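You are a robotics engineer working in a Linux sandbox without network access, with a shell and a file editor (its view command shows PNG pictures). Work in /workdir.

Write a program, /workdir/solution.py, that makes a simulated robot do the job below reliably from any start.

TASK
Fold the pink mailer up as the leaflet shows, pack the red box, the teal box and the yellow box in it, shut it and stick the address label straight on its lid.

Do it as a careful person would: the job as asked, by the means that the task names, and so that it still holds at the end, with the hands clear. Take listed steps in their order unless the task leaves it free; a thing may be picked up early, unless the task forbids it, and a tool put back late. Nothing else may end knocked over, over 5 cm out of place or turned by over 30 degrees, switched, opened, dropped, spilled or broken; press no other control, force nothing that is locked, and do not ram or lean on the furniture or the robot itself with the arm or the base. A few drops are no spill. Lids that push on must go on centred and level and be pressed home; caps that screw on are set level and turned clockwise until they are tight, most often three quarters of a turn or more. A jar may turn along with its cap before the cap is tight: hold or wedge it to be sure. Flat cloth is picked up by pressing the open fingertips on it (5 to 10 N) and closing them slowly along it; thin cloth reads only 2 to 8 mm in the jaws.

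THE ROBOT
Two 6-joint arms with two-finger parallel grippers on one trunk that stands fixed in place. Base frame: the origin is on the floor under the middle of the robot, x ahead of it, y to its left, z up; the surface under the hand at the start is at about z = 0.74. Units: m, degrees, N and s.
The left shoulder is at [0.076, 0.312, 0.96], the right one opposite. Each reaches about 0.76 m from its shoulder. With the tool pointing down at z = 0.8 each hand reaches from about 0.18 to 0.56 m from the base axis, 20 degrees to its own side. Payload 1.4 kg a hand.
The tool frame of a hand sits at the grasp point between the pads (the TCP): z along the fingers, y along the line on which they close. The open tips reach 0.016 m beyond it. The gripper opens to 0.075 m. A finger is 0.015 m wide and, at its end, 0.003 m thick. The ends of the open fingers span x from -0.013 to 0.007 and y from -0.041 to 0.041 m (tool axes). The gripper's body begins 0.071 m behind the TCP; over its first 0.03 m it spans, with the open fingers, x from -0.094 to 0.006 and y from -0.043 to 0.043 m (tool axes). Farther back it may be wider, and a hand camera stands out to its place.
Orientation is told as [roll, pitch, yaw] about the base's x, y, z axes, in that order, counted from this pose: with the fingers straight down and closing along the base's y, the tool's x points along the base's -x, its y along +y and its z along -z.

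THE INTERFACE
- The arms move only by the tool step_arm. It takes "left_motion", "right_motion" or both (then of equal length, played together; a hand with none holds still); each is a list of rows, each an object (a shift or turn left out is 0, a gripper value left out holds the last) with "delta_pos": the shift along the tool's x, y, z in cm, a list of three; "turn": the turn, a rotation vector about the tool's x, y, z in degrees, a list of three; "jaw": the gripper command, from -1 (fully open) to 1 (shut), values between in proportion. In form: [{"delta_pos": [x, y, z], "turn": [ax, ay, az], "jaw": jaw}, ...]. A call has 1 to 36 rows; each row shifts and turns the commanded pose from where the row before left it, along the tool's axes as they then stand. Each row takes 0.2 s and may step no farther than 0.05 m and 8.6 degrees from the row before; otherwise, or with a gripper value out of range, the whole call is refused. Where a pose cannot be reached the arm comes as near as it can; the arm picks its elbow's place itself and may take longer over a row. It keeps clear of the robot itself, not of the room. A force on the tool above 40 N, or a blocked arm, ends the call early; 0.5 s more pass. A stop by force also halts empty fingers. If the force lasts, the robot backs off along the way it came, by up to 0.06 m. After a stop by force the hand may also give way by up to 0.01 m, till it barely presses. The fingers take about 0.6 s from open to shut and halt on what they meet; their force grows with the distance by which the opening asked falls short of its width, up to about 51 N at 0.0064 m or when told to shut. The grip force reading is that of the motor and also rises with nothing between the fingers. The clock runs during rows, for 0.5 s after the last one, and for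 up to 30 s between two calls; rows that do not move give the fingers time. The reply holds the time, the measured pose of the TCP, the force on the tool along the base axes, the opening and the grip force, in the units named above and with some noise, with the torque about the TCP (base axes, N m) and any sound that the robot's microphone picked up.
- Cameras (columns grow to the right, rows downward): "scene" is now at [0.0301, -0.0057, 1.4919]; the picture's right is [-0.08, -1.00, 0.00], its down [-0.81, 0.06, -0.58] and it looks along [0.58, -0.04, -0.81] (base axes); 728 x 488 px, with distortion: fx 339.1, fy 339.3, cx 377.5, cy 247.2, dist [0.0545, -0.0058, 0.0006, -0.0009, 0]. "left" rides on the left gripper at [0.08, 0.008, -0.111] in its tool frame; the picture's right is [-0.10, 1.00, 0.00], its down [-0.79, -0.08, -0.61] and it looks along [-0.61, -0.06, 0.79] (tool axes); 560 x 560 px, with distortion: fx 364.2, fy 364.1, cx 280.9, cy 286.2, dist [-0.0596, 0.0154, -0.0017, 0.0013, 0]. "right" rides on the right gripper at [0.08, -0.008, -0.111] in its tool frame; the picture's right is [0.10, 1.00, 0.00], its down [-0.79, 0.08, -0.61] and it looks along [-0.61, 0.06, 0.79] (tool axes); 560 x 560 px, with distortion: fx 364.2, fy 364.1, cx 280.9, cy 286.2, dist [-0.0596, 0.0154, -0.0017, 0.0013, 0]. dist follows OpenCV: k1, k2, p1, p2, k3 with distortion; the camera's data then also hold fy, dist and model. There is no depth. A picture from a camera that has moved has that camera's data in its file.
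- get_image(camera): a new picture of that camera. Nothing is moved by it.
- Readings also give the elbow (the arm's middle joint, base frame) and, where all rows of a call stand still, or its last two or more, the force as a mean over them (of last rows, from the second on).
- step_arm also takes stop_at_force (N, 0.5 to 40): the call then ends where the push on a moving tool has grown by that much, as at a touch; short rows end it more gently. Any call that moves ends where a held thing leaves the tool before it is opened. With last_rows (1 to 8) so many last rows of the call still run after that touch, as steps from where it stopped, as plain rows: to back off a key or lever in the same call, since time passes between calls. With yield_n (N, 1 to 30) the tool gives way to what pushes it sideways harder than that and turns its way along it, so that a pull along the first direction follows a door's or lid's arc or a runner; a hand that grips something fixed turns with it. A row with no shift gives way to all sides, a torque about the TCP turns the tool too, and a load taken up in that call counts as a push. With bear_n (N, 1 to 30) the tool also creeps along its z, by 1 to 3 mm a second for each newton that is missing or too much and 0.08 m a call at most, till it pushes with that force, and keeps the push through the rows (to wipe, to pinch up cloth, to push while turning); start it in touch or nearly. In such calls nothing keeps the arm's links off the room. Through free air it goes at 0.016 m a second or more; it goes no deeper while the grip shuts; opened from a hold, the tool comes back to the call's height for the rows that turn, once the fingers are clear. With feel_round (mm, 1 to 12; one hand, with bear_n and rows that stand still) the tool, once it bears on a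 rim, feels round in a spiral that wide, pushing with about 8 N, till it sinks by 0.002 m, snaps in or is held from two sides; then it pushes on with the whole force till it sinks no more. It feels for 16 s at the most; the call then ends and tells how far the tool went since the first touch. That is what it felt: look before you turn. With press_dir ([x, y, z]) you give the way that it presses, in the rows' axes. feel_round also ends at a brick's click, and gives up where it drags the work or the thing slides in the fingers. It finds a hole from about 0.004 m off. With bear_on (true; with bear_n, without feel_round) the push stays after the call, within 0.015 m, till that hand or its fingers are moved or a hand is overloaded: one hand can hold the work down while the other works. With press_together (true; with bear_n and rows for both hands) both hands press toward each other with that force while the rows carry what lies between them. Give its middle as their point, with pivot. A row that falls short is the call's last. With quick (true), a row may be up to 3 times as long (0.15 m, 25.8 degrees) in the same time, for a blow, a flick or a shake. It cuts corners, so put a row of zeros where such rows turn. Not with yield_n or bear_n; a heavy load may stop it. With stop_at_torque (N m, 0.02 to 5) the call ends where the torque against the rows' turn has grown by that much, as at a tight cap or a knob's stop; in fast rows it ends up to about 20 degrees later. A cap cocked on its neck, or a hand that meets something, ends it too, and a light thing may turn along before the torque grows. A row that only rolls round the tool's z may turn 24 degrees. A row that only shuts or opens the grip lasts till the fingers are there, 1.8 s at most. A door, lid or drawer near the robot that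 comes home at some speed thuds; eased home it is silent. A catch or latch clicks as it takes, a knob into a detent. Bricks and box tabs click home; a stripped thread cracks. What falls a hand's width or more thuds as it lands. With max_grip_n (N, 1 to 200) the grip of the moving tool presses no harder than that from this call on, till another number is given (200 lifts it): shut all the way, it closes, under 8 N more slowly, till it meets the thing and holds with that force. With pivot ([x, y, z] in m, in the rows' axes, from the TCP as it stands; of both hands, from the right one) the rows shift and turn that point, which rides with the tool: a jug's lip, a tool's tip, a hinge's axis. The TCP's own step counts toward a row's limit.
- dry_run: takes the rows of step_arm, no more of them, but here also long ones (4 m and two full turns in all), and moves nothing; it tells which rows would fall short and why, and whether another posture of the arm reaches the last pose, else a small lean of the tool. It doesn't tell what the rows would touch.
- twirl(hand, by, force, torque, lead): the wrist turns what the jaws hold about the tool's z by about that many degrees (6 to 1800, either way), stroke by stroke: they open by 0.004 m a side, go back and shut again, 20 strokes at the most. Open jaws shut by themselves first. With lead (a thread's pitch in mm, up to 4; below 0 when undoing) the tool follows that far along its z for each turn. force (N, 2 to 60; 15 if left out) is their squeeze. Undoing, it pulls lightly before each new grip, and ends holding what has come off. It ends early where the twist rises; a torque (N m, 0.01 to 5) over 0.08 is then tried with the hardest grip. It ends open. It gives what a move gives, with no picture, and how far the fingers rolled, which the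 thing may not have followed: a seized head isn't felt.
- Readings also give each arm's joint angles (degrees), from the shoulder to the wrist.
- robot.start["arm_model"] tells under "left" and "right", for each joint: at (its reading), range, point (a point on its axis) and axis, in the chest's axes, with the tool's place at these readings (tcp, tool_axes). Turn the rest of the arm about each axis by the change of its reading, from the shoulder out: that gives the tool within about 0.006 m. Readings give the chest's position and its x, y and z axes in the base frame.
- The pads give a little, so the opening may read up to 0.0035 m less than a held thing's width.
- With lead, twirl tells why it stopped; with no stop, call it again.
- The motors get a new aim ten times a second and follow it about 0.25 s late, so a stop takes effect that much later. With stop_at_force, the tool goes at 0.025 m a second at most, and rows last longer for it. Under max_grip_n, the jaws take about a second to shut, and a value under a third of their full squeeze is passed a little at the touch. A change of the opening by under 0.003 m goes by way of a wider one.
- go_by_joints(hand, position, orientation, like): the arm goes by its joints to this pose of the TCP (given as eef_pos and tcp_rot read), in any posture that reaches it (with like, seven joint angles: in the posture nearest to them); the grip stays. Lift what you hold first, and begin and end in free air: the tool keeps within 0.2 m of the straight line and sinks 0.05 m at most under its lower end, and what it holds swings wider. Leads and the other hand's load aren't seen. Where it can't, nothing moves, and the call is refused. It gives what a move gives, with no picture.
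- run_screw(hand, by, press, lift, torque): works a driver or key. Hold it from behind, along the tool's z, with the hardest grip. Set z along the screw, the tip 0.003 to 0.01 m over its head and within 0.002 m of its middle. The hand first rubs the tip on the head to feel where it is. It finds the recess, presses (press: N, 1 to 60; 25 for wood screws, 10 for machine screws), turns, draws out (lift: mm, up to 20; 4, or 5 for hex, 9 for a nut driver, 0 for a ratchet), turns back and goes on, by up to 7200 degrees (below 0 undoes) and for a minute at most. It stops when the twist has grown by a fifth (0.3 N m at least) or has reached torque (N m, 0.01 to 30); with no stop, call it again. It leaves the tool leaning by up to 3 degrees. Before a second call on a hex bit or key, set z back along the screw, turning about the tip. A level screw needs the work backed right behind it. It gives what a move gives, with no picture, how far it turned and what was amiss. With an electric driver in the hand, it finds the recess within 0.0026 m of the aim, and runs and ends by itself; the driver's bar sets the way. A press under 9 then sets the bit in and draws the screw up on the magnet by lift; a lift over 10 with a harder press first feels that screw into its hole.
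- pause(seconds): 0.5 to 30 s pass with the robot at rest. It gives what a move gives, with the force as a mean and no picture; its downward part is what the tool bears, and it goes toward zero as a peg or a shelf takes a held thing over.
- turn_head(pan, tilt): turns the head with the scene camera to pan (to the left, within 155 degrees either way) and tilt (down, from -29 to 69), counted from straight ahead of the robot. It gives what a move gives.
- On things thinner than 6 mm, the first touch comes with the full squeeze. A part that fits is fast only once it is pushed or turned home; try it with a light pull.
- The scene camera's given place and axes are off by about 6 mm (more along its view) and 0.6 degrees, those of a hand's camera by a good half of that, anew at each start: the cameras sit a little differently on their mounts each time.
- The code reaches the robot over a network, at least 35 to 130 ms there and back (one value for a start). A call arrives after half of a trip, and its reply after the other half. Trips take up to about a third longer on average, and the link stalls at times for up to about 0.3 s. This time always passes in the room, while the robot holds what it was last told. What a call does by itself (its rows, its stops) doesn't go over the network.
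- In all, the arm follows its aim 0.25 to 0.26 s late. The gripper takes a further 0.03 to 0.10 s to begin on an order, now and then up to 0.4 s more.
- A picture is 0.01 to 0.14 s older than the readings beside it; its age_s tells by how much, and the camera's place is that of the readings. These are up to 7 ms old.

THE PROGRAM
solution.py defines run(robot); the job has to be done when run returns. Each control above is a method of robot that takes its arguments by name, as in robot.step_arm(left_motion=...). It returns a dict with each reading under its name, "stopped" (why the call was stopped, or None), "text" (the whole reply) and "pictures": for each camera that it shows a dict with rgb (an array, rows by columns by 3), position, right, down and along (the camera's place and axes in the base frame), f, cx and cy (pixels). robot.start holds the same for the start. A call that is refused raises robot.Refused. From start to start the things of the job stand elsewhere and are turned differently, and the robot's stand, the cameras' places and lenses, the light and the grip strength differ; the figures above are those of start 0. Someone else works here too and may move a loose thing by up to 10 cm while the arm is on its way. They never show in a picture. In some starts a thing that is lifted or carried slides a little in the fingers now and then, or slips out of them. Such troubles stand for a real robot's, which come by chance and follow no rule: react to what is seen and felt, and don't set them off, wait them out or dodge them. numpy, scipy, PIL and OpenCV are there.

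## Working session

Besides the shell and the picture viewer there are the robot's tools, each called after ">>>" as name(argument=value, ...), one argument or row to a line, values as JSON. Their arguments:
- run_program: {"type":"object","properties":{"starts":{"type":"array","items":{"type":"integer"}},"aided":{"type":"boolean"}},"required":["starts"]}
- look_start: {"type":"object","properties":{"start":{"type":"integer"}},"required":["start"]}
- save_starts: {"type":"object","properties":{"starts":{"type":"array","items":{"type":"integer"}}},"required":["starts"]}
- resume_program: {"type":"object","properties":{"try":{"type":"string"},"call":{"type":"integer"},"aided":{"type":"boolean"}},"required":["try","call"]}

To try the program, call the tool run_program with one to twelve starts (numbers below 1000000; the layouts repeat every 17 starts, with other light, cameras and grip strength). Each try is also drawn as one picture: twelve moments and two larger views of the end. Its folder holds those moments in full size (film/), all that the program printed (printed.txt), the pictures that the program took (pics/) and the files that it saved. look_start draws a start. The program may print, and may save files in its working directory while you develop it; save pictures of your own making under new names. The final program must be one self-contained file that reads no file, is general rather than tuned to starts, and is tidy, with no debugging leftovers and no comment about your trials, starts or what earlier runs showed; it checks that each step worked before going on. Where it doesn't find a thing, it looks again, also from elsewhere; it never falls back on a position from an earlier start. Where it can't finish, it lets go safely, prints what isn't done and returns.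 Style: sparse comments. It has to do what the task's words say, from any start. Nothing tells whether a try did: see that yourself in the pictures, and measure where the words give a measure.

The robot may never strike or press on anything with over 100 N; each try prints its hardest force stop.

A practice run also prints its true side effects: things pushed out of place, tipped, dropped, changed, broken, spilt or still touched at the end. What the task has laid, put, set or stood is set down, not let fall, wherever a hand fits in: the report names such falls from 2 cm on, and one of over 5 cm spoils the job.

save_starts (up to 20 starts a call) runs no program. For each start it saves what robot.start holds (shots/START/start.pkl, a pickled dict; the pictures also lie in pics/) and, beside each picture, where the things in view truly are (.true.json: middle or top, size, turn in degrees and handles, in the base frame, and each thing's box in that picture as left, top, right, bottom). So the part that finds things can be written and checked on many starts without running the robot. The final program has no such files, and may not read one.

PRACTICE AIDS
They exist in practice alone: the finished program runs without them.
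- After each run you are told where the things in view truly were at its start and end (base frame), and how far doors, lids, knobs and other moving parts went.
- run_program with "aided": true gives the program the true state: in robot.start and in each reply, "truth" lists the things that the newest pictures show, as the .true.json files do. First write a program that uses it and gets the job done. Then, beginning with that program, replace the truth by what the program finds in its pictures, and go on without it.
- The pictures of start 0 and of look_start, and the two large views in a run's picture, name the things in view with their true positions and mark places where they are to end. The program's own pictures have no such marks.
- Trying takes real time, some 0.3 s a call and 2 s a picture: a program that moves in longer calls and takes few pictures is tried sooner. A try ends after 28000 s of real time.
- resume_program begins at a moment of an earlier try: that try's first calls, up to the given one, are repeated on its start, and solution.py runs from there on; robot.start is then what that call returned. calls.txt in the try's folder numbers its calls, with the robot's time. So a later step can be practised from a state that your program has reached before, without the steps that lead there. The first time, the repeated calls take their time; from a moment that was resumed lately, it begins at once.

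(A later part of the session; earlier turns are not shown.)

```bash
cd /workdir && cat src/f_plan.py src/g_move.py
```

```text
class Table:
    """What stands round the mailer: the table's near edge, and the distance to low, middling and tall things."""

    def __init__(self, near, things):
        self.near = near
        things = [*things, (0.125, GRID[..., 0] < 0.17)]
        self.maps = [(height, cv2.distanceTransform((~mask).astype(np.uint8), cv2.DIST_L2, 5) * CELL) for height, mask in things]

    def clearance(self, P, skip=0):
        i, j = (np.clip((P[..., k] - GRID[0, 0, k]) / CELL + 0.5, 0, GRID.shape[k] - 1).astype(int) for k in (0, 1))
        return np.min([np.maximum(away[i, j], P[..., 2] - TABLE - height) for height, away in self.maps[skip:]], 0)


def morph(mask, how, size):
    return cv2.morphologyEx(mask.astype(np.uint8), how, np.ones((size, size), np.uint8)) > 0


def survey(view, state):
    """Coloured things are low, dark ones middling, and printed ones at the back of the table tall."""
    uv = view.project(GRID)
    mailer = morph(view.fill(outlines(state)), cv2.MORPH_DILATE, 13).astype(np.uint8)
    seen = view.open_at(uv) & (view.sample(mailer, uv) == 0)
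    colour = cv2.GaussianBlur(view.sample(view.log, uv), (0, 0), 0.7) - table_colour(view)
    r, g, b = np.moveaxis(colour, -1, 0)
    x = GRID[..., 0]
    strip = (x[:, 0] > 0.15) & (x[:, 0] < 0.33), abs(GRID[0, :, 1] + 0.1) < 0.3
    step = np.where(seen[2:] & seen[:-2], g[2:] - g[:-2], 0)[strip[0][1:-1]][:, strip[1]]
    edges = np.flatnonzero((step > 0.15).mean(1) > 0.2)
    near = x[strip[0], 0][edges.max()] if len(edges) else 0.19
    seen &= x > near + 0.012
    low = morph(seen & ((np.ptp(colour, axis=-1) > 0.24) | (r + b - 2 * g > 0.13) & (g < -0.5)), cv2.MORPH_OPEN, 3)
    low = morph(low, cv2.MORPH_CLOSE, 7)
    dark = morph(seen & (g < -0.62) & ~low, cv2.MORPH_OPEN, 5)
    lines = view.sample(cv2.morphologyEx(view.log[..., 1], cv2.MORPH_BLACKHAT, np.ones((5, 5), np.uint8)), uv) > 0.07
    lines = morph(lines & seen & (x > 0.6) & ~morph(low | dark, cv2.MORPH_DILATE, 9), cv2.MORPH_CLOSE, 15)
    return Table(near, [(0.04, low), (0.08, dark), (0.3, morph(morph(lines, cv2.MORPH_OPEN, 3), cv2.MORPH_DILATE, 7))])


PLACES = corners(np.arange(0.29, 0.48, 0.015), np.arange(-0.32, 0.13, 0.02), np.arange(-120, 121, 10))
HULL = np.vstack([corners((-0.094, -0.045, 0.007), (-0.045, 0, 0.045), (-0.06, -0.1)), corners((-0.028, 0.007), (-0.01, 0.01), (-0.01,)),
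                  rod([0.087, 0, -0.12], [-0.044, 0, -0.17], 0.025)[np.r_[0:6, 14:20]]]) - TIP


def place_of(state):
    return np.array([state['x'], state['y'], state['a']])


def spread(P, places):
    """Points of the mailer's frame at each of the places (x, y, a)."""
    Q = Rot.from_euler('z', places[:, 2:], degrees=True).as_matrix()
    return P @ Q.transpose(0, 2, 1) + (places * [1, 1, 0])[:, None], Q


def standing(rig, places):
    """The mm to spare round the mailer at these places."""
    P = spread(rim({**rig.mailer, **HOME})[0][::3], places)[0]
    base = spread(corners((-0.056, 0.056), (-0.09, 0.09), (0,)), places)[0]
    return np.minimum(rig.table.clearance(P).min(1), base[..., 0].min(1) - rig.table.near + 0.01) * 1000


class Way:
    """A path for one hand, whose margin to the arm's limits and to things nearby can be weighed."""

    def __init__(self, frame, points):
        self.frame, self.points, self.arm = frame, points, frame.arm
        self.tips, self.axes = [], []
        for p, R, *_ in frame.path(points, HOME):
            self.tips.append(p)
            self.axes.append(self.axes[-1] if R is None else R)
        self.tips, self.axes = np.array(self.tips), np.array(self.axes)
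        self.wrists = self.tips - self.axes @ (WRIST + TIP)

    def margin(self, places, skip=0):
        table = self.frame.rig.table
        tips, Q = spread(self.tips, places)
        hull = spread((HULL @ self.axes.transpose(0, 2, 1) + self.tips[:, None]).reshape(-1, 3), places)[0]
        ledge = np.where(tips[..., 2] < TABLE + 0.003, tips[..., 0] - table.near - 0.02, 1).min(1)
        free = np.min([table.clearance(hull, skip).min(1), table.clearance(tips, skip).min(1) - 0.02, ledge], 0)
        return np.minimum(self.arm.room(tips, Q[:, None] @ self.axes).min(1), free * 700)


def margins(job, places):
    """job: ways for the working hand, then (if any) for the holding hand. Gives the margin of each pair at each place."""
    work = np.array([way.margin(places) for way in job[0]]).T[:, :, None]
    if len(job) == 1:
        return work
    score = np.minimum(work, np.array([way.margin(places) for way in job[1]]).T[:, None])
    left = unit(90 - places[:, 2])
    for (i, a), (j, b) in product(enumerate(job[0]), enumerate(job[1])):
        apart = (a.wrists[:, None] - b.wrists).reshape(-1, 3)
        crossed = (left @ apart.T * a.arm.side).min(1) + 0.05
        score[:, i, j] = np.minimum(score[:, i, j], np.minimum(norm(apart).min() - 0.14, crossed) * 500) if a.arm is not b.arm else -99
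    return score


def slide(rig, goal, count=24):
    """Places from here to the goal, the middle of the mailer's bounds moving along the clearest of some arcs."""
    start, t = place_of(rig.mailer), np.linspace(0, 1, count + 1)[:, None]
    a = start[2] + wrap(goal[2] - start[2]) * t
    turned = spread(rim({**rig.mailer, **HOME})[0], np.c_[0 * t, 0 * t, a])[0]
    middle = (turned.max(1) + turned.min(1))[:, :2] / 2
    line = (start[:2] + middle[0]) * (1 - t) + (goal[:2] + middle[-1]) * t - middle
    arcs = [np.c_[line + 4 * t * (1 - t) * bow, a] for bow in sorted(product((-0.03, 0, 0.03), repeat=2), key=norm)]
    spare = [np.minimum(standing(rig, path)[2:], 12).min() for path in arcs]
    return arcs[np.argmax(spare)], max(spare)


def best_place(rig, jobs, reached=None):
    """A place that suits the first job and, as far as may be, those after it. `reached` rates the way there."""
    places = PLACES[standing(rig, PLACES) > 8]
    if not len(places):
        raise Trouble('there is no room to work on the mailer')
    score = np.minimum(margins(jobs[0], places).max((1, 2)), 14)
    places, score = places[score > score.max() - 4], score[score > score.max() - 4]
    for job in jobs[1:]:
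        score = score + 0.4 * np.clip(margins(job, places).max((1, 2)), 0, 12)
    off = places - place_of(rig.mailer)
    score = score + 0.1 * np.minimum(standing(rig, places), 25) - 20 * norm(off[:, :2]) - abs(wrap(off[:, 2])) / 12
    ranked = np.argsort(-score)[:12]
    paths = [slide(rig, places[k]) for k in ranked]
    return places[ranked[np.argmax([score[k] + min(spare, 6, reached(path) if reached else 6) for k, (path, spare) in zip(ranked, paths)])]]


BALLS = np.array([(-2, 0, -6, 8), (-10, 0, -26, 19), (-22, 0, -48, 30), (-20, 0, -90, 46), (-66, 0, -90, 46), (-44, 0, -150, 40),
                  (-44, 0, -200, 45), (-44, 0, -256, 45), (87, 0, -136, 24), (30, 0, -140, 16)]) / 1000


def balls(tips, axes):
    return BALLS[:, :3] @ np.swapaxes(axes, -1, -2) + tips[..., None, :]


def route(rig, arm, goal, R, width):
    """The shortest of some paths for the tip that keeps the hand clear of the mailer, the things and the other hand."""
    other = rig.other(arm)
    arm.point = other.point = TIP
    start, R0 = arm.aim()
    card, by = cKDTree(surface(rig.mailer)), turn_of(R0.T @ R)
    rolls = solve(arm.side, np.array([start, goal]), np.array([R0, R]))[0][:, 5]
    if abs(by[2] + arm.side * (rolls[1] - rolls[0])) > 180:
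        by = by * (1 - 360 / norm(by))
    radii = BALLS[:, 3] + np.r_[max(width / 2, arm.load + 0.005), width / 2, width / 2, np.zeros(len(BALLS) - 3)]
    middle = np.array([rig.mailer['x'], rig.mailer['y'], TABLE])
    up = lambda p, z: np.array([*p[:2], max(p[2], TABLE + z)])
    vias = [[]] + [[up(start, z), up(goal, z)] for z in (0.09, 0.15, 0.2, 0.27)]
    for via in (middle + r * unit(a) + z * Z for a in range(0, 360, 30) for r, z in ((0.14, 0.12), (0.23, 0.15))):
        vias += [[via], [up(start, 0.11), via, up(goal, 0.11)]]
    best = (np.inf,)
    for via in vias:
        points = np.array([start, *via, goal])
        s = np.r_[0, np.cumsum(norm(np.diff(points, axis=0)) + 1e-4)]
        if s[-1] > best[0]:
            continue
        t = np.linspace(0, s[-1], 30)
        tips = np.array([np.interp(t, s, p) for p in points.T]).T
        axes = R0 @ Rot.from_rotvec(t[:, None] / s[-1] * by, degrees=True).as_matrix()
        C = balls(tips, axes)
        apart = (norm(C[:, :, None] - balls(*other.aim())) - BALLS[:, 3]).min(2)
        free = (np.min([card.query(C)[0], rig.table.clearance(C), C[..., 2] - TABLE, apart - 0.015], 0) - radii).min(1)
        need = np.minimum(0.025, np.minimum(free[0] + 0.25 * t, free[-1] + 0.25 * t[::-1]))
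        cost = s[-1] + 40 * (need - free).max() + 0.05 * max(0, 3 - arm.room(tips, axes)[1:-1].min())
        if cost < best[0]:
            best = (cost, points, s, (need - free).max())
    _, points, s, lack = best
    if lack > 0.01: note('!! route', arm.name, lack * 1000)
    stops = np.union1d(s[1:], [s[-1] / 2] if norm(by) > 150 else [])
    return [(np.array([np.interp(k, s, p) for p in points.T]), R0 @ turn(by, k / s[-1])) for k in stops]


def travel(rig, goals):
    """goals: arm -> (place of the tip, axes, opening), the last two None if they stay."""
    paths = {}
    for arm, (p, R, opening, *_) in goals.items():
        opening = arm.opening if opening is None else opening
        first, *rest = route(rig, arm, p, arm.aim()[1] if R is None else R, max(opening, arm.width))
        paths[arm] = [(*first, opening, 0 * Z), *rest]
    rig.move(paths, speed=0.2, spin=38, free=True)


def park(rig, *arms):
    homes = {rig.left: (np.array([0.23, 0.33, 0.96]), tool(0), None), rig.right: (np.array([0.2, -0.47, 0.96]), tool(-25), None)}
    goals = {arm: homes[arm] for arm in arms if norm(arm.aim()[0] - homes[arm][0]) > 0.02}
    if goals:
        travel(rig, goals)


FREE = (0, 0, 0)


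def estimate(view, state, free, near):
    free = {**{name: 3 for name in ('back', 'lid', 'flap') if state.get(name)}, **free}
    if near:
        return Fit(view, state, {**FLAT, **free}, (0.001, 0.2))
    best = None
    for wide in (False, True):
        if wide:
            state = locate(view, state, state['a'] + np.arange(-60, 61, 5), 0.2)
            free = {**free, **({'back': 10} if state.get('back') else {})}
        for _ in range(2):
            fit = Fit(view, unfold(view, state, free), {**FLAT, **{k: min(d, 6) for k, d in free.items()}}, (0.0005, 0.05), (10, 6, 4, 4))
            state = {**state, **{k: fit.state[k] for k in FLAT}}
            best = fit if best is None or fit.share > best.share else best
            if best.share > 0.88:
                return best
    return best


def look(rig, arm=None, **free):
    """Updates the mailer's place and the creases named in `free`; tells whether the picture agreed."""
    view = rig.view(arm)
    fit = estimate(view, rig.mailer, free, arm)
    note('   look', rig.nview, np.array([(fit.state[k] - rig.mailer[k]) * (1000 if k in 'xy' else 1) for k in 'xya']), *[f'{short(k)}{fit.state.get(k, 0):.0f}' for k in fit.keys[3:]], fit.count, fit.share)
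    if fit.share < (0.55 if arm else 0.7) or fit.count < (25 if arm else 80):
        return False
    rig.mailer = fit.state
    if not arm:
        rig.table = survey(view, rig.mailer)
    return True


def unmoved(rig, arm, **free):
    """A last look, with the hand's camera or else the head's: is the mailer still where the hand is heading?"""
    before = place_of(rig.mailer)
    seen = look(rig, arm, **free) or look(rig, **free)
    off = place_of(rig.mailer) - before
    return seen and norm(off[:2]) < 0.015 and abs(wrap(off[2])) < 8


def overlook(rig, **free):
    park(rig, *rig.arms)
    if not look(rig, **free) and not look(rig, **free):
        raise Trouble('the mailer is out of sight or out of shape')


def reaching(arm, tip):
    """A hand that leans towards its shoulder as far as it must to get there."""
    out = tip - shoulder(arm.side)
    lean = -unit(bearing(out)) * np.interp(norm(out[:2]), [0.3, 0.42, 0.5, 0.58, 0.65], [0, 8, 18, 33, 48])
    return tool(np.clip(bearing(out), -25, 25), *lean[:2])


SPOTS = np.array([(u, v, 0) for u in (-25, 25) for v in (-185, -122, -60, 0, 60, 122, 185)]
                 + [(u, v, 0) for u in (-86, 87, 145, 200, 254) for v in (-50, 0, 50)]) / 1000


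def drag(rig, path):
    """Slides the flat blank under two fingertips, as far along the path as one hold reaches."""
    P = spread(SPOTS + TABLE * Z, path)[0]
    R = [np.array([[reaching(arm, p) for p in row] for row in P]) for arm in rig.arms]
    far = [norm((P - shoulder(arm.side))[..., :2]) for arm in rig.arms]
    firm = (P[..., 0] > max(0.26, rig.table.near + 0.03)) & (rig.table.clearance(P + 0.06 * Z) > 0.024)
    ok = [(arm.room(P, axes) > 6) & firm & (r < 0.56) for arm, axes, r in zip(rig.arms, R, far)]
    wrists = [P - axes @ (WRIST + TIP) for axes in R]
    apart, span = wrists[0][:, :, None] - wrists[1][:, None], norm(SPOTS[:, None] - SPOTS)
    good = np.cumprod(ok[0][:, :, None] & ok[1][:, None] & (norm(apart) > 0.18) & (apart[..., 1] > 0.1) & (span > 0.135), axis=0)
    strain = (good * (np.maximum(far[0] - 0.44, 0)[:, :, None] + np.maximum(far[1] - 0.44, 0)[:, None])).max(0)
    pair = np.unravel_index(np.argmax(good.sum(0) * np.minimum(span, 0.36) - 5 * strain), span.shape)
    n = good[:, pair[0], pair[1]].sum()
    note('drag', SPOTS[pair[0]] * 1000, SPOTS[pair[1]] * 1000, n)
    if n < 2:
        raise Trouble('the hands cannot slide the blank')
    tracks = {arm: (P[:n, i], axes[:n, i]) for arm, axes, i in zip(rig.arms, R, pair)}
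    rig.move({arm: [(p[0] + 0.08 * Z, axes[0], SHUT), (p[0] + 0.012 * Z,)] for arm, (p, axes) in tracks.items()}, free=True)
    rig.move({arm: [(p[0],), (None, None, None, -5 * Z)] for arm, (p, axes) in tracks.items()}, speed=0.05)
    every = int(np.clip(0.025 / max(norm(np.diff(p, axis=0)).max() for p, axes in tracks.values()), 1, n - 1))
    paths = {}
    for arm, (p, axes) in tracks.items():
        way = np.gradient(p, axis=0)
        push = 3 * way / (norm(way)[:, None] + 1e-6) - 5 * Z
        paths[arm] = [(None, None, None, push[0])] + [(p[k], axes[k], None, push[k]) for k in (*range(every, n - 1, every), n - 1)]
    rig.move(paths, speed=0.2, tag='dragged')
    rig.move({arm: [(None, None, None, -2 * Z), (arm.pose()[0] + 0.07 * Z, None, None, 0 * Z)] for arm in rig.arms})
    rig.mailer.update(zip('xya', path[n - 1]))


def lead(m, point, path):
    """Moves the mailer along the path with the hand that holds it at this point."""
    poses = [m.path([point], dict(zip('xya', place)))[0] for place in path]
    every = max(1, int(1 / max(norm(poses[1][0] - poses[0][0]) / 0.025, abs(path[1, 2] - path[0, 2]) / 6, 0.1)))
    m.rig.move({m.arm: poses[every:-1:every] + poses[-1:]}, tag='led')
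    m.rig.mailer.update(zip('xya', path[-1]))


def carry(rig, path):
    """Grips the standing front wall and leads the mailer along the path, as far as one grip reaches."""
    ways = [Way(Frame(rig, arm, -58, v, 0, flip), [(0, 0, 100, (90, 0, lean), 0.05), (0, 0, 32)])
            for arm in rig.arms for flip in (1, -1) for v in (-45, 45) for lean in (-25, 0, 15, 30)]
    spare = np.minimum.accumulate(np.array([way.margin(path) for way in ways]), axis=1)
    counts = (spare > 4).sum(1)
    k = np.argmax([n + min(row[n - 1], 15) / 20 - abs(way.points[0][3][2]) / 200 for n, row, way in zip(counts, spare, ways)])
    m, (above, low), n = ways[k].frame, ways[k].points, counts[k]
    note('carry', m.arm.name, m.at * 1000, m.flip, above, n)
    if n < 3:
        raise Trouble('no hand can take the mailer by its front wall')
    m.reach(above)
    if not look(rig, m.arm):
        return
    m.go((0, 0, 70), low, speed=0.08, free=True)
    m.go((*low, None, SHUT), wait=2)
    lead(m, (0, 0, 34, above[3]), (path + np.linspace(place_of(rig.mailer) - path[0], 0, len(path)))[:n])
    m.go((*low, None, 0.04), low, low, (0, 0, 100))


def arrange(rig, *jobs):
    """Brings the mailer to where the first job can be done, and gives the best ways of doing it."""
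    goal = None
    for attempt in range(7):
        here = place_of(rig.mailer)
        score = margins(jobs[0], here[None])[0]
        there = goal is not None and norm(goal[:2] - here[:2]) < 0.012 and abs(wrap(goal[2] - here[2])) < 4
        if score.max() > (9 if attempt < 3 else 4) or there and score.max() > 0:
            best = np.unravel_index(np.argmax(np.minimum(score, 15) + score / 100), score.shape)
            note('   ways', best, score.max())
            return [ways[k] for ways, k in zip(jobs[0], best)]
        goal = best_place(rig, jobs)
        note('goal', goal * [1000, 1000, 1], score.max(), margins(jobs[0], goal[None]).max(), slide(rig, goal)[1])
        park(rig, *rig.arms)
        (carry if rig.mailer.get('front', 0) > 60 else drag)(rig, slide(rig, goal)[0])
        overlook(rig)
    raise Trouble('the mailer could not be brought within reach')
```

```bash
cd /workdir && cat src/h_fold.py src/i_side.py dbg.py tv.py show.py col.py plan.py fake.py
```

```text
def arc(radius, deg):
    return np.array([radius * np.cos(np.radians(deg)), 0, radius * np.sin(np.radians(deg))])


def ways(rig, creases, points, arms=None):
    return [Way(Frame(rig, arm, *crease, flip), points) for crease in creases for arm in arms or rig.arms for flip in (1, -1)]


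def holds(rig, spots, hands):
    return [Way(Frame(rig, arm), [(*spot, 0, hand)]) for arm in rig.arms for spot in spots for hand in hands]


def press(way, force):
    x, y, _, hand = way.points[0]
    way.frame.reach((x, y, 90, hand, SHUT))
    way.frame.go((x, y, 12), free=True)
    way.frame.go((x, y, 0), (x, y, 0, None, None, (0, 0, -force)), speed=0.05, tag='press')


def release(way):
    x, y = way.points[0][:2]
    way.frame.go((x, y, 0, None, None, FREE), (x, y, 100), free=True)


def insist(m, point, push, done, most, least=2):
    """Pushes harder and harder at a point until done(tip) holds."""
    for force in np.arange(least, most + 1, 2):
        m.go((*point, None, None, tuple(np.multiply(push, force))), tag='insist')
        if done(m.tip()):
            return True
    return False


EDGES = {'front': (61.5, [(-56, v, 180) for v in (-45, 45)]), 'flap': (56.2, [(227.3, v, 0) for v in (-35, 35)])}


def pinch_job(rig, name):
    length, creases = EDGES[name]
    return [ways(rig, creases, [(length - 35, 0, 0, (90, 0, 0)), (length + 3, 0, 0), (length - 42, 0, 20, (90, -36, 0))])]


def pinch(m, name):
    """One fingertip bears on the card by the crease, the other grips the free edge and is rolled up with it."""
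    rig, arm, length = m.rig, m.arm, EDGES[name][0]
    x = length - 34.5
    m.reach((x, 0, 40, (90, 1.5, 0), OPEN))
    if not look(rig, arm, **{name: 5}):
        return False
    m.go((x, 0, 20), (x, 0, 9), speed=0.05, free=True)
    m.go((x, 0, -1), (x, 0, -1, None, None, (0, 0, -24)), speed=0.04)
    m.go((x, 0, -1, None, length / 1000 - 0.01), wait=3, max_grip_n=20, tag='squeeze')
    inner = TIP + Y * m.flip * arm.width / 2
    m.go((m.tip()[0] - arm.width * 500, 0, 0, (90, -36, 0), None, (0, 0, -19)), spin=40, max_grip_n=12, point=inner, tag='rolled')
    held = arm.width > length / 1000 - 0.004
    x, _, z = m.local(arm.aim()[0] + arm.aim()[1] @ (TIP - arm.point))
    m.go((x, 0, z, None, arm.width, FREE), (x + 10, 0, z + 12, None, OPEN))
    m.go((x + 15, 0, 60, (90, -10, 0), OPEN), max_grip_n=200, free=True, tag='left it')
    if held:
        rig.mailer[name] = 15
    return held


def raise_edge(rig, name, *later):
    for attempt in range(8):
        way, = arrange(rig, pinch_job(rig, name), *later)
        park(rig, rig.other(way.arm))
        if pinch(way.frame, name):
            return
        if attempt % 2:
            overlook(rig)
    raise Trouble(f'the {name} panel could not be raised')


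def front_job(rig):
    sweep = [(76, 0, 5, (90, 18, 0)), (56, 0, 5), *[arc(60, a) - (5, 0, 12) for a in (30, 50)], *[arc(48, a) for a in (70, 95, 120, 140, 158)]]
    return [ways(rig, [(-56, v, 180) for v in (-40, 40)], sweep),
            holds(rig, [(32, v) for v in (-55, 55)], [(h, x, y) for h in (90, -90) for x, y in ((22, 0), (12, 20), (12, -20), (0, 30), (0, -30))])]


def front_wall(rig):
    raise_edge(rig, 'front', front_job(rig))
    work, hold = arrange(rig, front_job(rig))
    m, (start, *sweep) = work.frame, work.points
    m.reach((76, 0, 60, start[3], SHUT))
    press(hold, 12)
    look(rig, m.arm, front=8)
    m.go(start, speed=0.08, free=True)
    for p in sweep:
        m.go(p, speed=0.08, tag='sweep')
    insist(m, sweep[-1], (-0.3, 0, -1), lambda p: bearing(p[::2] - [0, 2]) > 152, 7)
    m.go((-40, 0, 45, None, None, FREE), (10, 0, 78), (50, 0, 90), tag='back')
    release(hold)
    rig.mailer.update({'front': 87, 'Lfront ear': -20, 'Rfront ear': -20})
    overlook(rig, **{side + 'front ear': 6 for side in 'LR'})


SCOOP = [(224, 0, 10, (90, 25, 0), 0.036), (193, 0, 11), (185, 0, 50), (166, 0, 97, (90, 25, 0, 22))]
LIFT = [(deg, (90, lean, 0, 22)) for deg, lean in ((30, 25), (48, 22), (66, 15), (85, 5), (104, -4))]
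BEHIND = [(190, 0, 175, (90, 25, 0, 22), SHUT), (212, 0, 125), (205, 0, 60, (90, 30, 0)), (180, 0, 14, (90, 33, 0)), (135, 0, 12), (60, 0, 32), arc(48, 68)]
OVER = [(*arc(48, 85), (90, 30, 0)), arc(48, 100), (*arc(48, 118), (90, 20, 0)), arc(48, 143), arc(48, 166)]


def back_job(rig):
    return [ways(rig, [(56, v, 0) for v in (-40, 0, 40)], SCOOP + [(*arc(208, deg), hand) for deg, hand in LIFT] + BEHIND + OVER),
            holds(rig, [(-5, v) for v in (-55, 55)], [(h, x, y) for h in (90, -90) for x, y in ((-20, 0), (-19, 20), (-19, -20))])]


def tuck_flap(rig):
    raise_edge(rig, 'flap', back_job(rig))


def back_wall(rig):
    """Scoops up the flap, pulls lid and back wall upright by it, then pushes the wall over from behind."""
    work, hold = arrange(rig, back_job(rig))
    m, (start, *scoop) = work.frame, SCOOP
    m.reach((start[0], 0, 60, *start[3:]))
    press(hold, 11)
    look(rig, m.arm, flap=8)
    m.go(start, speed=0.08, free=True)
    m.go(*scoop, speed=0.08, tag='scoop')
    m.go((176, 0, 91, None, SHUT), wait=3, tag='grip')
    for deg, hand in LIFT:
        m.go((*arc(norm(m.tip()[::2]), deg), hand, None, tuple(arc(2, deg))), speed=0.1)
    radius = norm(m.tip()[::2])
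    m.go((*arc(radius, 85), (90, 8, 0, 22), None, FREE), (*arc(radius, 68), (90, 20, 0, 22)))
    m.go((*arc(radius, 68), None, 0.03), arc(radius + 50, 62), tag='off')
    rig.mailer.update(back=40, lid=2, flap=4)
    look(rig, back=10, lid=10, flap=10)
    m.go(*BEHIND[:4], free=True, tag='behind')
    m.go(*BEHIND[4:], speed=0.08, tag='up')
    m.go(*[(*p, None, None)[:5] + (push,) for p, push in zip(OVER, ((-1, 0, 0), (-1.5, 0, -0.5), (-2, 0, -1), (-3, 0, -4)))], speed=0.08, tag='up')
    x, y = hold.points[0][:2]
    hold.frame.go((x, y, 3, None, None, FREE), (x - 30, y, 75), (x - 140, y, 110), tag='gone')
    m.go((*arc(48, 160), None, None, (-1, 0, -8)), speed=0.08)
    insist(m, OVER[-1], (-0.1, 0, -1), lambda p: p[2] < 13, 20, 8)
    m.go((*arc(48, 160), None, None, (0, 0, -2)), (*arc(48, 140), None, None, FREE), arc(50, 115), (*arc(52, 85), (90, 30, 0)), arc(60, 50), (90, 0, 50), (120, 0, 140), tag='back')
    rig.mailer.update(back=80, lid=-5, flap=1)
    overlook(rig, back=10, lid=6, flap=6, **{side + 'back ear': 10 for side in 'LR'})


def pushing(points, force):
    """Adds a push along the way to each of the points."""
    way = np.gradient([p[:3] for p in points], axis=0)
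    return [(*p, None, None)[:5] + (tuple(force * d / norm(d)),) for p, d in zip(points, way)]


def rolled(point, deg):
    """A point of the mailer when that is rolled onto the far edge of its base."""
    x, y, z, hand, *rest = point
    return (*(turn(X, deg) @ [x, y + 91, z] - 91 * Y), (hand[0], hand[1], hand[2] - deg), *rest)


def inner_finger(x, y, z, hand, opening):
    return (*([x, y, z] + tool(*hand) @ Y * opening * 500), hand, opening)


ROLL = 20
GRIP = (-58, -55, 32)
UPRIGHT = (27, 89, 32, (0, -40, 10))
BACK_EAR = [(105, 165, 60, (0, 0, 40)), (95, 126, 16), (67, 130, 22, (0, -15, 40)), (42, 127, 32, (0, -25, 40)), (25, 110, 30, (15, -30, 40)),
            (19, 86, 23, (30, -30, 40)), (24, 66, 15, (45, -30, 40)), (38, 54, 7, (60, -30, 30))]
FRONT_EAR = [(-116, 112, 85, (0, 0, 20)), (-114, 112, 36), (-78, 122, 36), (-52, 122, 36, (0, -10, 20)), (-29, 110, 34),
             (-20, 93, 34, (0, -15, 20)), (-21, 74, 34), (-35, 57, 34, (10, -10, 10))]
SIDE = [(inner_finger(-16, y, z, (0, -18, lean), opening), roll) for y, z, lean, opening, roll in (
    (245, 20, 40, 0, ROLL), (240, -28, 40, 0, ROLL), (205, -28, 40, 0, ROLL), (202, 3, 40, 0, ROLL), (190, 32, 40, 0, ROLL), (157, 73, 40, 0, ROLL),
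    (118, 94, 30, 0.02, ROLL / 2), (70, 92, 20, 0.07, 0), (52, 66, 18, 0.07, 0), (56, 47, 14, 0.055, 0), (63, 30, 6, 0.036, 0), (71, 8, 0, 0.026, 0))]


def side_job(rig, side, points, roll=0):
    frames = [Frame(rig, arm, flip=side) for arm in rig.arms]
    hands = [(heading, 0, lean) for heading in (90, -90) for lean in (-20, -5)]
    return [[Way(m, points) for m in frames],
            [Way(m, [(*GRIP[:2], 100, hand, 0.05), (*GRIP, hand), rolled((*GRIP, hand), roll)]) for m in frames for hand in hands]]


def ears_job(rig, side):
    return side_job(rig, side, BACK_EAR + FRONT_EAR)


def wall_job(rig, side):
    return side_job(rig, side, [rolled(*p) for p in SIDE] + [UPRIGHT], ROLL)


def take(hold):
    m, (above, low) = hold.frame, hold.points[:2]
    m.reach(above)
    look(m.rig, m.arm)
    m.go((*low[:2], 70), low, speed=0.08, free=True)
    m.go((*low, SHUT), wait=3, tag='take')


def let_go(hold):
    above, low = hold.points[:2]
    hold.frame.go((*low, 0.04, FREE), low, low, above)


def straighten(m):
    """Pulls the back wall upright by its ear."""
    state = m.rig.mailer
    low = spot(state, SIDES[m.flip] + 'back ear', 88, 118 * m.flip) * [1, m.flip, 1]
    hand = (0, 50 - state['back'], 10)
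    m.reach((*low - tool(*hand) @ Z * 65, hand, 0.04))
    m.go(low, speed=0.08, free=True)
    m.go((*low, None, SHUT), wait=3, tag='ear')
    m.go((*UPRIGHT, None, (0, 0, -1)), speed=0.04, spin=15, tag='upright')
    m.go((*UPRIGHT, 0.04, FREE), UPRIGHT, UPRIGHT, UPRIGHT[:3] - tool(*UPRIGHT[3]) @ Z * 70, tag='off')
    state['back'] = 88


def ears(rig, side):
    work, hold = arrange(rig, ears_job(rig, side), wall_job(rig, side))
    m, name = work.frame, SIDES[side]
    take(hold)
    m.reach((*BACK_EAR[0], SHUT))
    look(rig, m.arm)
    m.go(BACK_EAR[1], speed=0.08, free=True)
    m.go(*pushing(BACK_EAR[2:], 1), speed=0.08, tag='ear')
    m.go(*[(x, y, 9, hand, None, FREE) for x, y, _, hand in BACK_EAR[-2:3:-1]], (28, 122, 12), (15, 150, 85), speed=0.08, tag='back')
    m.go(FRONT_EAR[0], free=True)
    m.go(FRONT_EAR[1], speed=0.08, free=True)
    m.go(*pushing(FRONT_EAR[2:], 1), speed=0.08, tag='ear')
    m.go((*FRONT_EAR[-2], None, None, FREE), (*FRONT_EAR[-3], None), (-28, 118, 36), (-28, 125, 100), speed=0.08, tag='back')
    rig.mailer.update({name + 'back ear': 78, name + 'front ear': 78})
    let_go(hold)
    overlook(rig, back=6, **{name + 'back ear': 15, name + 'front ear': 15})


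def squeeze(m):
    for opening in (0.013, 0.008, SHUT, 0.008):
        m.go((-16, 88, 9, None, opening, FREE), wait=2, tag='sq')
    m.go((-16, 88, 9, None, 0.025), (-16, 88, 9), (-16, 88, 85), tag='off')


def seat(m):
    """Presses on the top of a double wall till both its tabs have clicked."""
    before = m.rig.clicks
    m.reach((0, 87, 85, (-60, -8, 0), SHUT))
    look(m.rig, m.arm)
    m.go((0, 87, 68), speed=0.05, free=True)
    for force in (10, 16, 22):
        m.go((0, 87, 63, None, None, (0, 0, -force)), speed=0.04, wait=1, tag='top')
        if m.rig.clicks >= before + 2:
            break
    m.go((0, 87, 64, None, None, FREE), (-10, 87, 100))
    return m.rig.clicks - before


def side_wall(rig, side):
    work, hold = arrange(rig, wall_job(rig, side))
    m, name, held = work.frame, SIDES[side], hold.points[1]
    take(hold)
    if rig.mailer['back'] < 85:
        straighten(m)
    m.reach((*work.points[0][:2], 160, *work.points[0][3:]))
    look(rig, m.arm)
    hold.frame.go(rolled(held, ROLL), speed=0.05, spin=20, tag='rolled')
    m.go(*work.points[:2], free=True)
    for p, (_, roll) in zip(pushing(work.points[2:-1], 0.5), SIDE[2:]):
        rig.move({m.arm: m.path([p]), hold.arm: hold.frame.path([rolled(held, roll)])}, speed=0.08, tag='side' if p[2] < 50 else None)
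    squeeze(m)
    rig.mailer.update({name + part: 90 for part in ('outer', 'top', 'inner', 'back ear', 'front ear')})
    let_go(hold)
    park(rig, hold.arm)
    seat(m)
    overlook(rig, back=6)


import pickle, sys
np.set_printoptions(precision=1, suppress=True, linewidth=250)
TRUTH = {}
SAVED = {}
LAST = [None]
def fmt(x):
    if isinstance(x, (float, np.floating)): return f'{x:.2f}'.rstrip('0').rstrip('.')
    if isinstance(x, np.ndarray): return '[' + ' '.join(f'{v:.1f}'.replace('-0.0', '0').replace('.0', '') for v in x.ravel()) + ']'
    return str(x)
def note(*a): print(*map(fmt, a))
def short(n): return 'LID' if n == 'lid' else ''.join(w[0] for w in (n[0] + ' ' + n[1:] if n[0] in 'LR' else n).split()).upper()
def angles(): return ' '.join(f"{short(n)}{t['now']:.0f}{'' if t['fresh'] else '?'}" for n, t in sorted(TRUTH.items()) if 'now' in t and abs(t['now']) > 1.5 and t['fresh'] and (short(n) in ('LID', 'TF', 'BW') or abs(t['now'] - 90) > 2.6))
def mtruth():
    m = TRUTH.get('pink mailer')
    return '' if m is None else f"M{m['centre'][0]*1000:.0f},{m['centre'][1]*1000:.0f},{wrap(m['yaw']+90):.0f}" + (f"/{m['tilt']:.0f}" if m['tilt'] > 0.5 else '')
def goods():
    m = TRUTH['pink mailer']; Q = turn(Z, m['yaw'] + 90)
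    return ' '.join(f"{n[0]}{fmt(((np.array(t['centre']) - [*m['centre'][:2], TABLE]) @ Q * 1000).round())}{wrap(t['yaw'] - m['yaw']):.0f}/{t['tilt']:.0f}{'' if t['fresh'] else '?'}" for n in ('teal box', 'yellow box', 'red box', 'address label') for t in [TRUTH.get(n)] if t)
_call, _move = Rig.call, Rig.move
def call(self, name, **args):
    r = _call(self, name, **args); self.calls = getattr(self, 'calls', 0) + 1; self.clock = r.get('clock', getattr(self, 'clock', 0))
    LAST[0] = r
    for t in TRUTH.values(): t['fresh'] = False
    for t in r.get('truth', []): TRUTH[t['name'].replace('pink mailer ', '')] = dict(t, fresh=True)
    known = ('clock', 'left_', 'right_', 'chest', 'head pan', 'left joints allow', 'right joints allow', 'stops so far')
    x = [l[:170] for l in r.get('text', '').split('\n') if not l.startswith(known)]
    if name == 'step_arm' and x: print('   >>', x)
    return r
def move(self, paths, speed=0.15, spin=30, tag=None, **k):
    for arm, path in paths.items():
        arm.point = k.get('point', TIP)
        m = min(arm.room(p + R @ (TIP - arm.point), R) for p, R, *_ in arm.steps(path, speed, spin))
        if m < 1: print('!! room', arm.name, round(m), tag)
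    ok = _move(self, paths, speed, spin, **k)
    if tag:
        f = Frame(self, None); A = f.pose()[1]
        note(f'{tag:8s}', *[x for arm in list(paths)[:1] for x in (arm.name[0], 'c', f.local(arm.aim()[0]).round(), 'd', ((arm.pose()[0] - arm.aim()[0]) @ A * 1000).round(), 'w', round(arm.width * 1000, 1), 'F', (arm.force @ A).round())], '|', mtruth(), angles())
    return ok
_view = Rig.view
def view(self, arm=None):
    v = _view(self, arm); self.nview = getattr(self, 'nview', 0) + 1
    d = {k: x for k, x in v.__dict__.items() if k not in ('rgb', 'log', 'red', 'hidden')}
    d.update(rgb=cv2.imencode('.png', v.rgb)[1], hidden=cv2.imencode('.png', v.hidden)[1], state=dict(self.mailer), truth=dict(TRUTH), cam=arm.name if arm else 'scene', hands=[(a.pose(), a.width) for a in self.arms])
    pickle.dump(d, open(f'v{self.nview:03d}.pkl', 'wb')); return v
Rig.call, Rig.move, Rig.view = call, move, view
def mark(rig, name):
    SAVED[rig.clock] = pickle.dumps((name, {k: v.__dict__ if k == 'table' else v for k, v in rig.__dict__.items() if k not in ('robot', 'arms', 'left', 'right')}, [a.__dict__ for a in rig.arms]))
    pickle.dump(SAVED, open('state.pkl', 'wb')); print(f'== {name}: call {rig.calls} t {rig.clock} view {rig.nview}', mtruth(), angles())
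def restore(rig):
    if 'STATE' not in globals(): return None
    st = pickle.loads(STATE); k = min(st, key=lambda t: abs(t - rig.robot.start['clock']))
    if rig.robot.start['clock'] < 0.5: return None
    assert abs(k - rig.robot.start['clock']) < 0.7, (list(st), rig.robot.start['clock'])
    name, d, arms = pickle.loads(st[k]); rig.__dict__.update(d); rig.table = Table.__new__(Table); rig.table.__dict__.update(d['table']); SAVED.update({t: v for t, v in st.items() if t <= k})
    for a, x in zip(rig.arms, arms): a.lost = False; a.__dict__.update(x)
    rig.mailer['front'] = rig.mailer.get('front') and 87; print('resumed after', name); return name
def stages(robot, *steps):
    rig = Rig(robot); done = restore(rig); names = [f.__name__ for f in steps]
    for f in steps[names.index(done) + 1 if done else 0:]:
        try: f(rig)
        except Trouble as e:
            print('TROUBLE', e); rig.view(); return
        mark(rig, f.__name__)
import pickle,glob,sys,os,json,time
for f in sorted(glob.glob('/workdir/src/*.py')):
    exec(compile(open(f).read(),f,'exec'))
np.set_printoptions(precision=4,suppress=True,linewidth=200)
def draw(v,S,fit=None,sc=1):
    im=cv2.resize(v.rgb[:,:,::-1].copy(),None,fx=sc,fy=sc,interpolation=cv2.INTER_CUBIC); e=None if fit is None else fit.e
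    cs,_=cv2.findContours(cv2.resize(v.hidden,None,fx=sc,fy=sc),cv2.RETR_LIST,cv2.CHAIN_APPROX_NONE); cv2.drawContours(im,cs,-1,(0,200,200),1)
    for p in v.project(rim(S)[0],e): cv2.circle(im,tuple(np.clip((p+.5)*sc,-9999,9999).astype(int).tolist()),1,(255,80,0),-1)
    if fit is not None and fit.count:
        for p,r in zip(fit.edges[1],fit.edges[3]): cv2.circle(im,tuple(((p+.5)*sc).astype(int).tolist()),1,(0,255,0) if abs(r)<2 else (0,0,255),-1)
    return im
def sheet(ims,cols,sc=1,path='/workdir/tmp/a.png'):
    ims=[cv2.resize(i,None,fx=sc,fy=sc,interpolation=cv2.INTER_AREA) for i in ims]; H=max(i.shape[0] for i in ims); W=max(i.shape[1] for i in ims)
    ims=[cv2.copyMakeBorder(i,0,H-i.shape[0],0,W-i.shape[1],cv2.BORDER_CONSTANT) for i in ims]
    while len(ims)%cols: ims.append(np.zeros_like(ims[0]))
    cv2.imwrite(path,np.vstack([np.hstack(ims[k:k+cols]) for k in range(0,len(ims),cols)]))
def load(run,n):
    d=pickle.load(open(glob.glob(f'/workdir/runs/{run}*/v{n:03d}.pkl')[0],'rb')); v=View.__new__(View); v.__dict__.update(d)
    v.rgb=cv2.imdecode(d['rgb'],1); v.hidden=cv2.imdecode(d['hidden'],0); v.log=np.log(cv2.GaussianBlur(v.rgb.astype(np.float32),(0,0),0.7)+3); v.red=v.log[...,0]-v.log[...,1]; return v
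TN={'front':'front wall','back':'back wall','lid':'lid','flap':'tuck flap'}
for n,w in (('L','left '),('R','right ')): TN.update({n+'front ear':w+'front ear',n+'back ear':w+'back ear',n+'outer':w+'outer wall',n+'top':w+'wall top',n+'inner':w+'inner wall',n+'wing':w+'lid wing'})
def tstate(v): return {**v.state,**{k:v.truth[t]['now'] for k,t in TN.items() if t in v.truth}}
def shot(s):
    st=pickle.load(open(f'/workdir/shots/{s}/start.pkl','rb')); v=View(st['pictures']['scene']); arms=Arm('left',st),Arm('right',st); v.hide(arms[0].parts()+arms[1].parts())
    T={t['name']:t for t in (lambda j: j if isinstance(j,list) else j.get('things',j))(json.load(open(glob.glob(f'/workdir/shots/{s}/pics/*scene.true.json')[0])))}
    return v,T
exec(open('/workdir/tv.py').read())
# show.py run cols scale n...   (scene views are cropped about the mailer); n with 'o' draws the model
a=sys.argv; ims=[]
for n in a[4:]:
    v=load(a[1],int(n.rstrip('ot'))); im=draw(v,tstate(v) if n[-1]=='t' else v.state) if n[-1] in 'ot' else v.rgb[:,:,::-1].copy()
    if v.cam=='scene':
        c=v.project(np.array([v.state['x'],v.state['y'],0.8])).astype(int); x=int(np.clip(c[0]-140,0,448)); y=int(np.clip(c[1]-160,0,208)); im=cv2.resize(im[y:y+280,x:x+280],(560,560),interpolation=cv2.INTER_CUBIC)
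    cv2.putText(im,n+' '+v.cam,(4,22),0,0.8,(0,255,255),2); ims.append(im)
sheet(ims,int(a[2]),float(a[3]))
exec(open('/workdir/plan.py').read())
from scipy.spatial import ConvexHull
from functools import lru_cache
def _grid(name):
    sh=np.array(PANELS[name][3],np.float32); lo,hi=sh.min(0),sh.max(0)
    g=[(u,v) for u in np.arange(lo[0],hi[0],8) for v in np.arange(lo[1],hi[1],8) if cv2.pointPolygonTest(sh,(float(u),float(v)),False)>0]
    e=[a+(b-a)*k for a,b in zip(sh,np.roll(sh,-1,0)) for k in np.arange(0,1,4/max(4,norm(b-a)))]
    return np.c_[np.array(g+e),np.zeros(len(g)+len(e))]/1000
GR={n:_grid(n) for n in NAMES}
def cloud(st,names=None):
    F=frames({**st,**HOME}); return {n:(GR[n]@F[n][0].T+F[n][1]-TABLE*Z)*1000 for n in names or NAMES}
@lru_cache(None)
def hulls(w): return [(np.unique(ConvexHull((P-TIP)*1000).equations.round(5),axis=0),(P-TIP)*1000) for P in hand_parts(w)]
PN=['tipA','tipB','midA','midB','rootA','rootB','body','motor','cam','strut']
def dist(P,tip,R,w=0,each=False):
    L=(P-tip)@R; d=np.array([(L@E[:,:3].T+E[:,3]).max(1).min() for E,_ in hulls(w)]); return d if each else d.min()
def floor(tip,R,w=0): return min((V@R.T+tip)[:,2].min() for _,V in hulls(w)[2:])
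def report(st,pt,w=0,lim=12,skip=('base',)):
    tip=np.array(pt[:3],float); R=tool(*pt[3]); out=[]
    for n,P in cloud(st).items():
        if n in skip or P[:,2].max()<3: continue
        d=dist(P,tip,R,w,True)
        if d.min()<lim: out.append(f'{n}:{PN[d.argmin()]}{d.min():.0f}')
    return f'floor{floor(tip,R,w):.0f} '+' '.join(out)
def onpanel(st,name,u,v,off):
    R,t=frames({**st,**HOME})[name]; return (R@np.array([u,v,off])/1000+t-TABLE*Z)*1000
_arm=layout(11).left
def reach(tip,R,place): 
    Q=turn(Z,place[2]); return _arm.room(np.array([place[0],place[1],TABLE])+Q@np.array(tip)/1000,Q@R)
@lru_cache(None)
def skin(w):
    out=[]
    for _,V in hulls(w):
        for s in ConvexHull(V).simplices:
            a,b,c=V[s]; n=int(max(norm(a-b),norm(a-c),norm(b-c))/14)+1
            out+=[a+(b-a)*i/n+(c-a)*j/n for i in range(n+1) for j in range(n+1-i)]
    return np.unique((np.array(out)/6).round(),axis=0)*6
def hand(tip,R,w=0): return skin(w)@R.T+tip
exec(open('/workdir/fake.py').read())
LEAF=[(.82,.28),(.72,.19),(.76,.23),(.74,.205),(.71,.19),(.79,.228),(.685,.19),(.68,.19),(.79,.28),(.67,.19),(.76,.225),(.755,.225),(.64,.19),(.69,.2),(.72,.2),(.74,.215),(.675,.19)]
LAY="0: .481,-.059,-25|.509,.276,90|.445,-.393,-78; 1: .379,-.101,-36|.404,.207,90|.387,-.503,-103; 2: .495,.086,-100|.458,.32,80|.432,-.351,-75; 3: .494,-.256,114|.433,.105,110|.422,-.557,-69; 4: .356,-.003,14|.463,.267,87|.398,-.38,-82; 5: .427,-.176,-20|.439,.16,90|.467,-.48,-98; 6: .328,-.182,-9|.57,.146,90|.383,-.497,-77; 7: .344,-.25,-21|.444,.123,90|.365,-.507,-122; 8: .443,-.156,28|.492,.183,100|.518,-.495,-97; 9: .345,-.153,-16|.318,.267,160|.392,-.471,-122; 10: .449,.056,38|.425,.351,72|.462,-.295,-72; 11: .423,.003,-33|.447,.285,95|.436,-.399,-88; 12: .298,-.154,15|.358,.154,78|.309,-.462,-119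; 13: .332,-.24,37|.385,.148,100|.384,-.503,-126; 14: .376,-.178,2|.347,.261,13|.404,-.51,-96; 15: .394,-.113,-2|.595,.209,76|.43,-.518,-83; 16: .419,-.205,102|.487,.187,90|.387,-.444,-104"
LAY=[[np.array(eval(p)) for p in l.split(':')[1].split('|')] for l in LAY.split(';')]
def layout(s):
    p,R=np.array([.23,.33,.976]),tool(0); rig=Rig(Fake([dict(name='left',sent=(p,R),width=0),dict(name='right',sent=(p*[1,-1,1],R),width=0)],False))
    m,b,f=LAY[s]; rig.mailer=dict(zip('xya',m))
    def box(c,a,h): q=(GRID[...,:2]-c)@turn(Z,a)[:2,:2]; return (abs(q)<h).all(-1)
    fc=f[:2]+unit(f[2]+90)[:2]*0.035; fm=np.any([box(fc+(fc-[.03,0])*k,f[2],[.06,.06]) for k in (0,.05,.11)],0)
    rig.table=Table(LEAF[s][1],[(.035,box(b[:2],b[2],[.065,.135])),(.08,fm),(.3,GRID[...,0]>LEAF[s][0])]); return rig
def tryjobs(rig,*jobs):
    here=place_of(rig.mailer); sc=margins(jobs[0],here[None]).max()
    if sc>9: return f'stay{sc:3.0f}'
    g=best_place(rig,jobs); sp=slide(rig,g)[1]; rig.mailer.update(zip('xya',g)); return f'({sc:.0f})>{g[0]*1000:.0f},{g[1]*1000:.0f},{g[2]:.0f} m{margins(jobs[0],g[None]).max():.0f} s{sp:.0f}'
def why(way,place):
    tips,Q=spread(way.tips,np.array([place],float)); R=Q[0]@way.axes; q,st=solve(way.arm.side,tips[0]-R@TIP,R)
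    m=np.minimum(q-LOW,HIGH-q)
    print(way.arm.name,way.frame.flip,way.frame.at[:2],' '.join(f"{'s' if s+5<x.min() else x.argmin()}:{min(s+5,x.min()):.0f}" for x,s in zip(m,st)), 'tot',way.margin(np.array([place],float)).round())
def amap(rig,job,amin=-180):
    P=corners(np.arange(0.29,0.5,0.015),np.arange(-0.32,0.13,0.02),np.arange(-180,180,10)); ok=standing(rig,P)>8; P=P[ok]; sc=margins(job,P).max((1,2))
    print(' | '.join(f"{a}: {sc[k].max():.0f}@{P[k][sc[k].argmax()][0]*1000:.0f},{P[k][sc[k].argmax()][1]*1000:.0f} n{(sc[k]>9).sum()}" for a in range(-180,180,10) for k in [P[:,2]==a] if k.any() and sc[k].max()>0))
exec(open('/workdir/tv.py').read())
def note(*a): print(*a)
class Fake:
    def __init__(s,arms,verbose=True): s.P={a['name']:list(a['sent']) for a in arms}; s.W={a['name']:a['width'] for a in arms}; s.start=s.reply(); s.verbose=verbose
    def reply(s):
        r={'stopped':None,'text':''}
        for n,(p,R) in s.P.items(): r.update({n+'_eef_pos':p,n+'_tcp_rot':Rot.from_matrix(R@DOWN).as_euler('xyz',degrees=True),n+'_grip_width':s.W[n],n+'_wrist_force':[0,0,0]})
        return r
    def step_arm(s,**k):
        for n in s.P:
            for i,row in enumerate(k.get(n+'_motion',[])):
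                p,R=s.P[n]; s.P[n]=[p+R@row['delta_pos']/100,R@turn(row['turn'])]; s.W[n]=(1-row['jaw'])/2*OPEN
                if s.verbose==n: print(n,i+1,(s.P[n][0]*1000).round(),solve(1 if n=='left' else -1,*s.P[n])[0].round(1))
        return s.reply()
def fake(run,stage,verbose=False):
    st=[pickle.loads(v) for v in pickle.load(open(glob.glob(f'/workdir/runs/{run}*/state.pkl')[0],'rb')).values()]
    name,d,arms=[x for x in st if x[0]==stage][0]; rig=Rig(Fake(arms,verbose)); rig.__dict__.update(d); rig.table=Table.__new__(Table); rig.table.__dict__.update(d['table'])
    for a,x in zip(rig.arms,arms): a.__dict__.update(x)
    return rig
```

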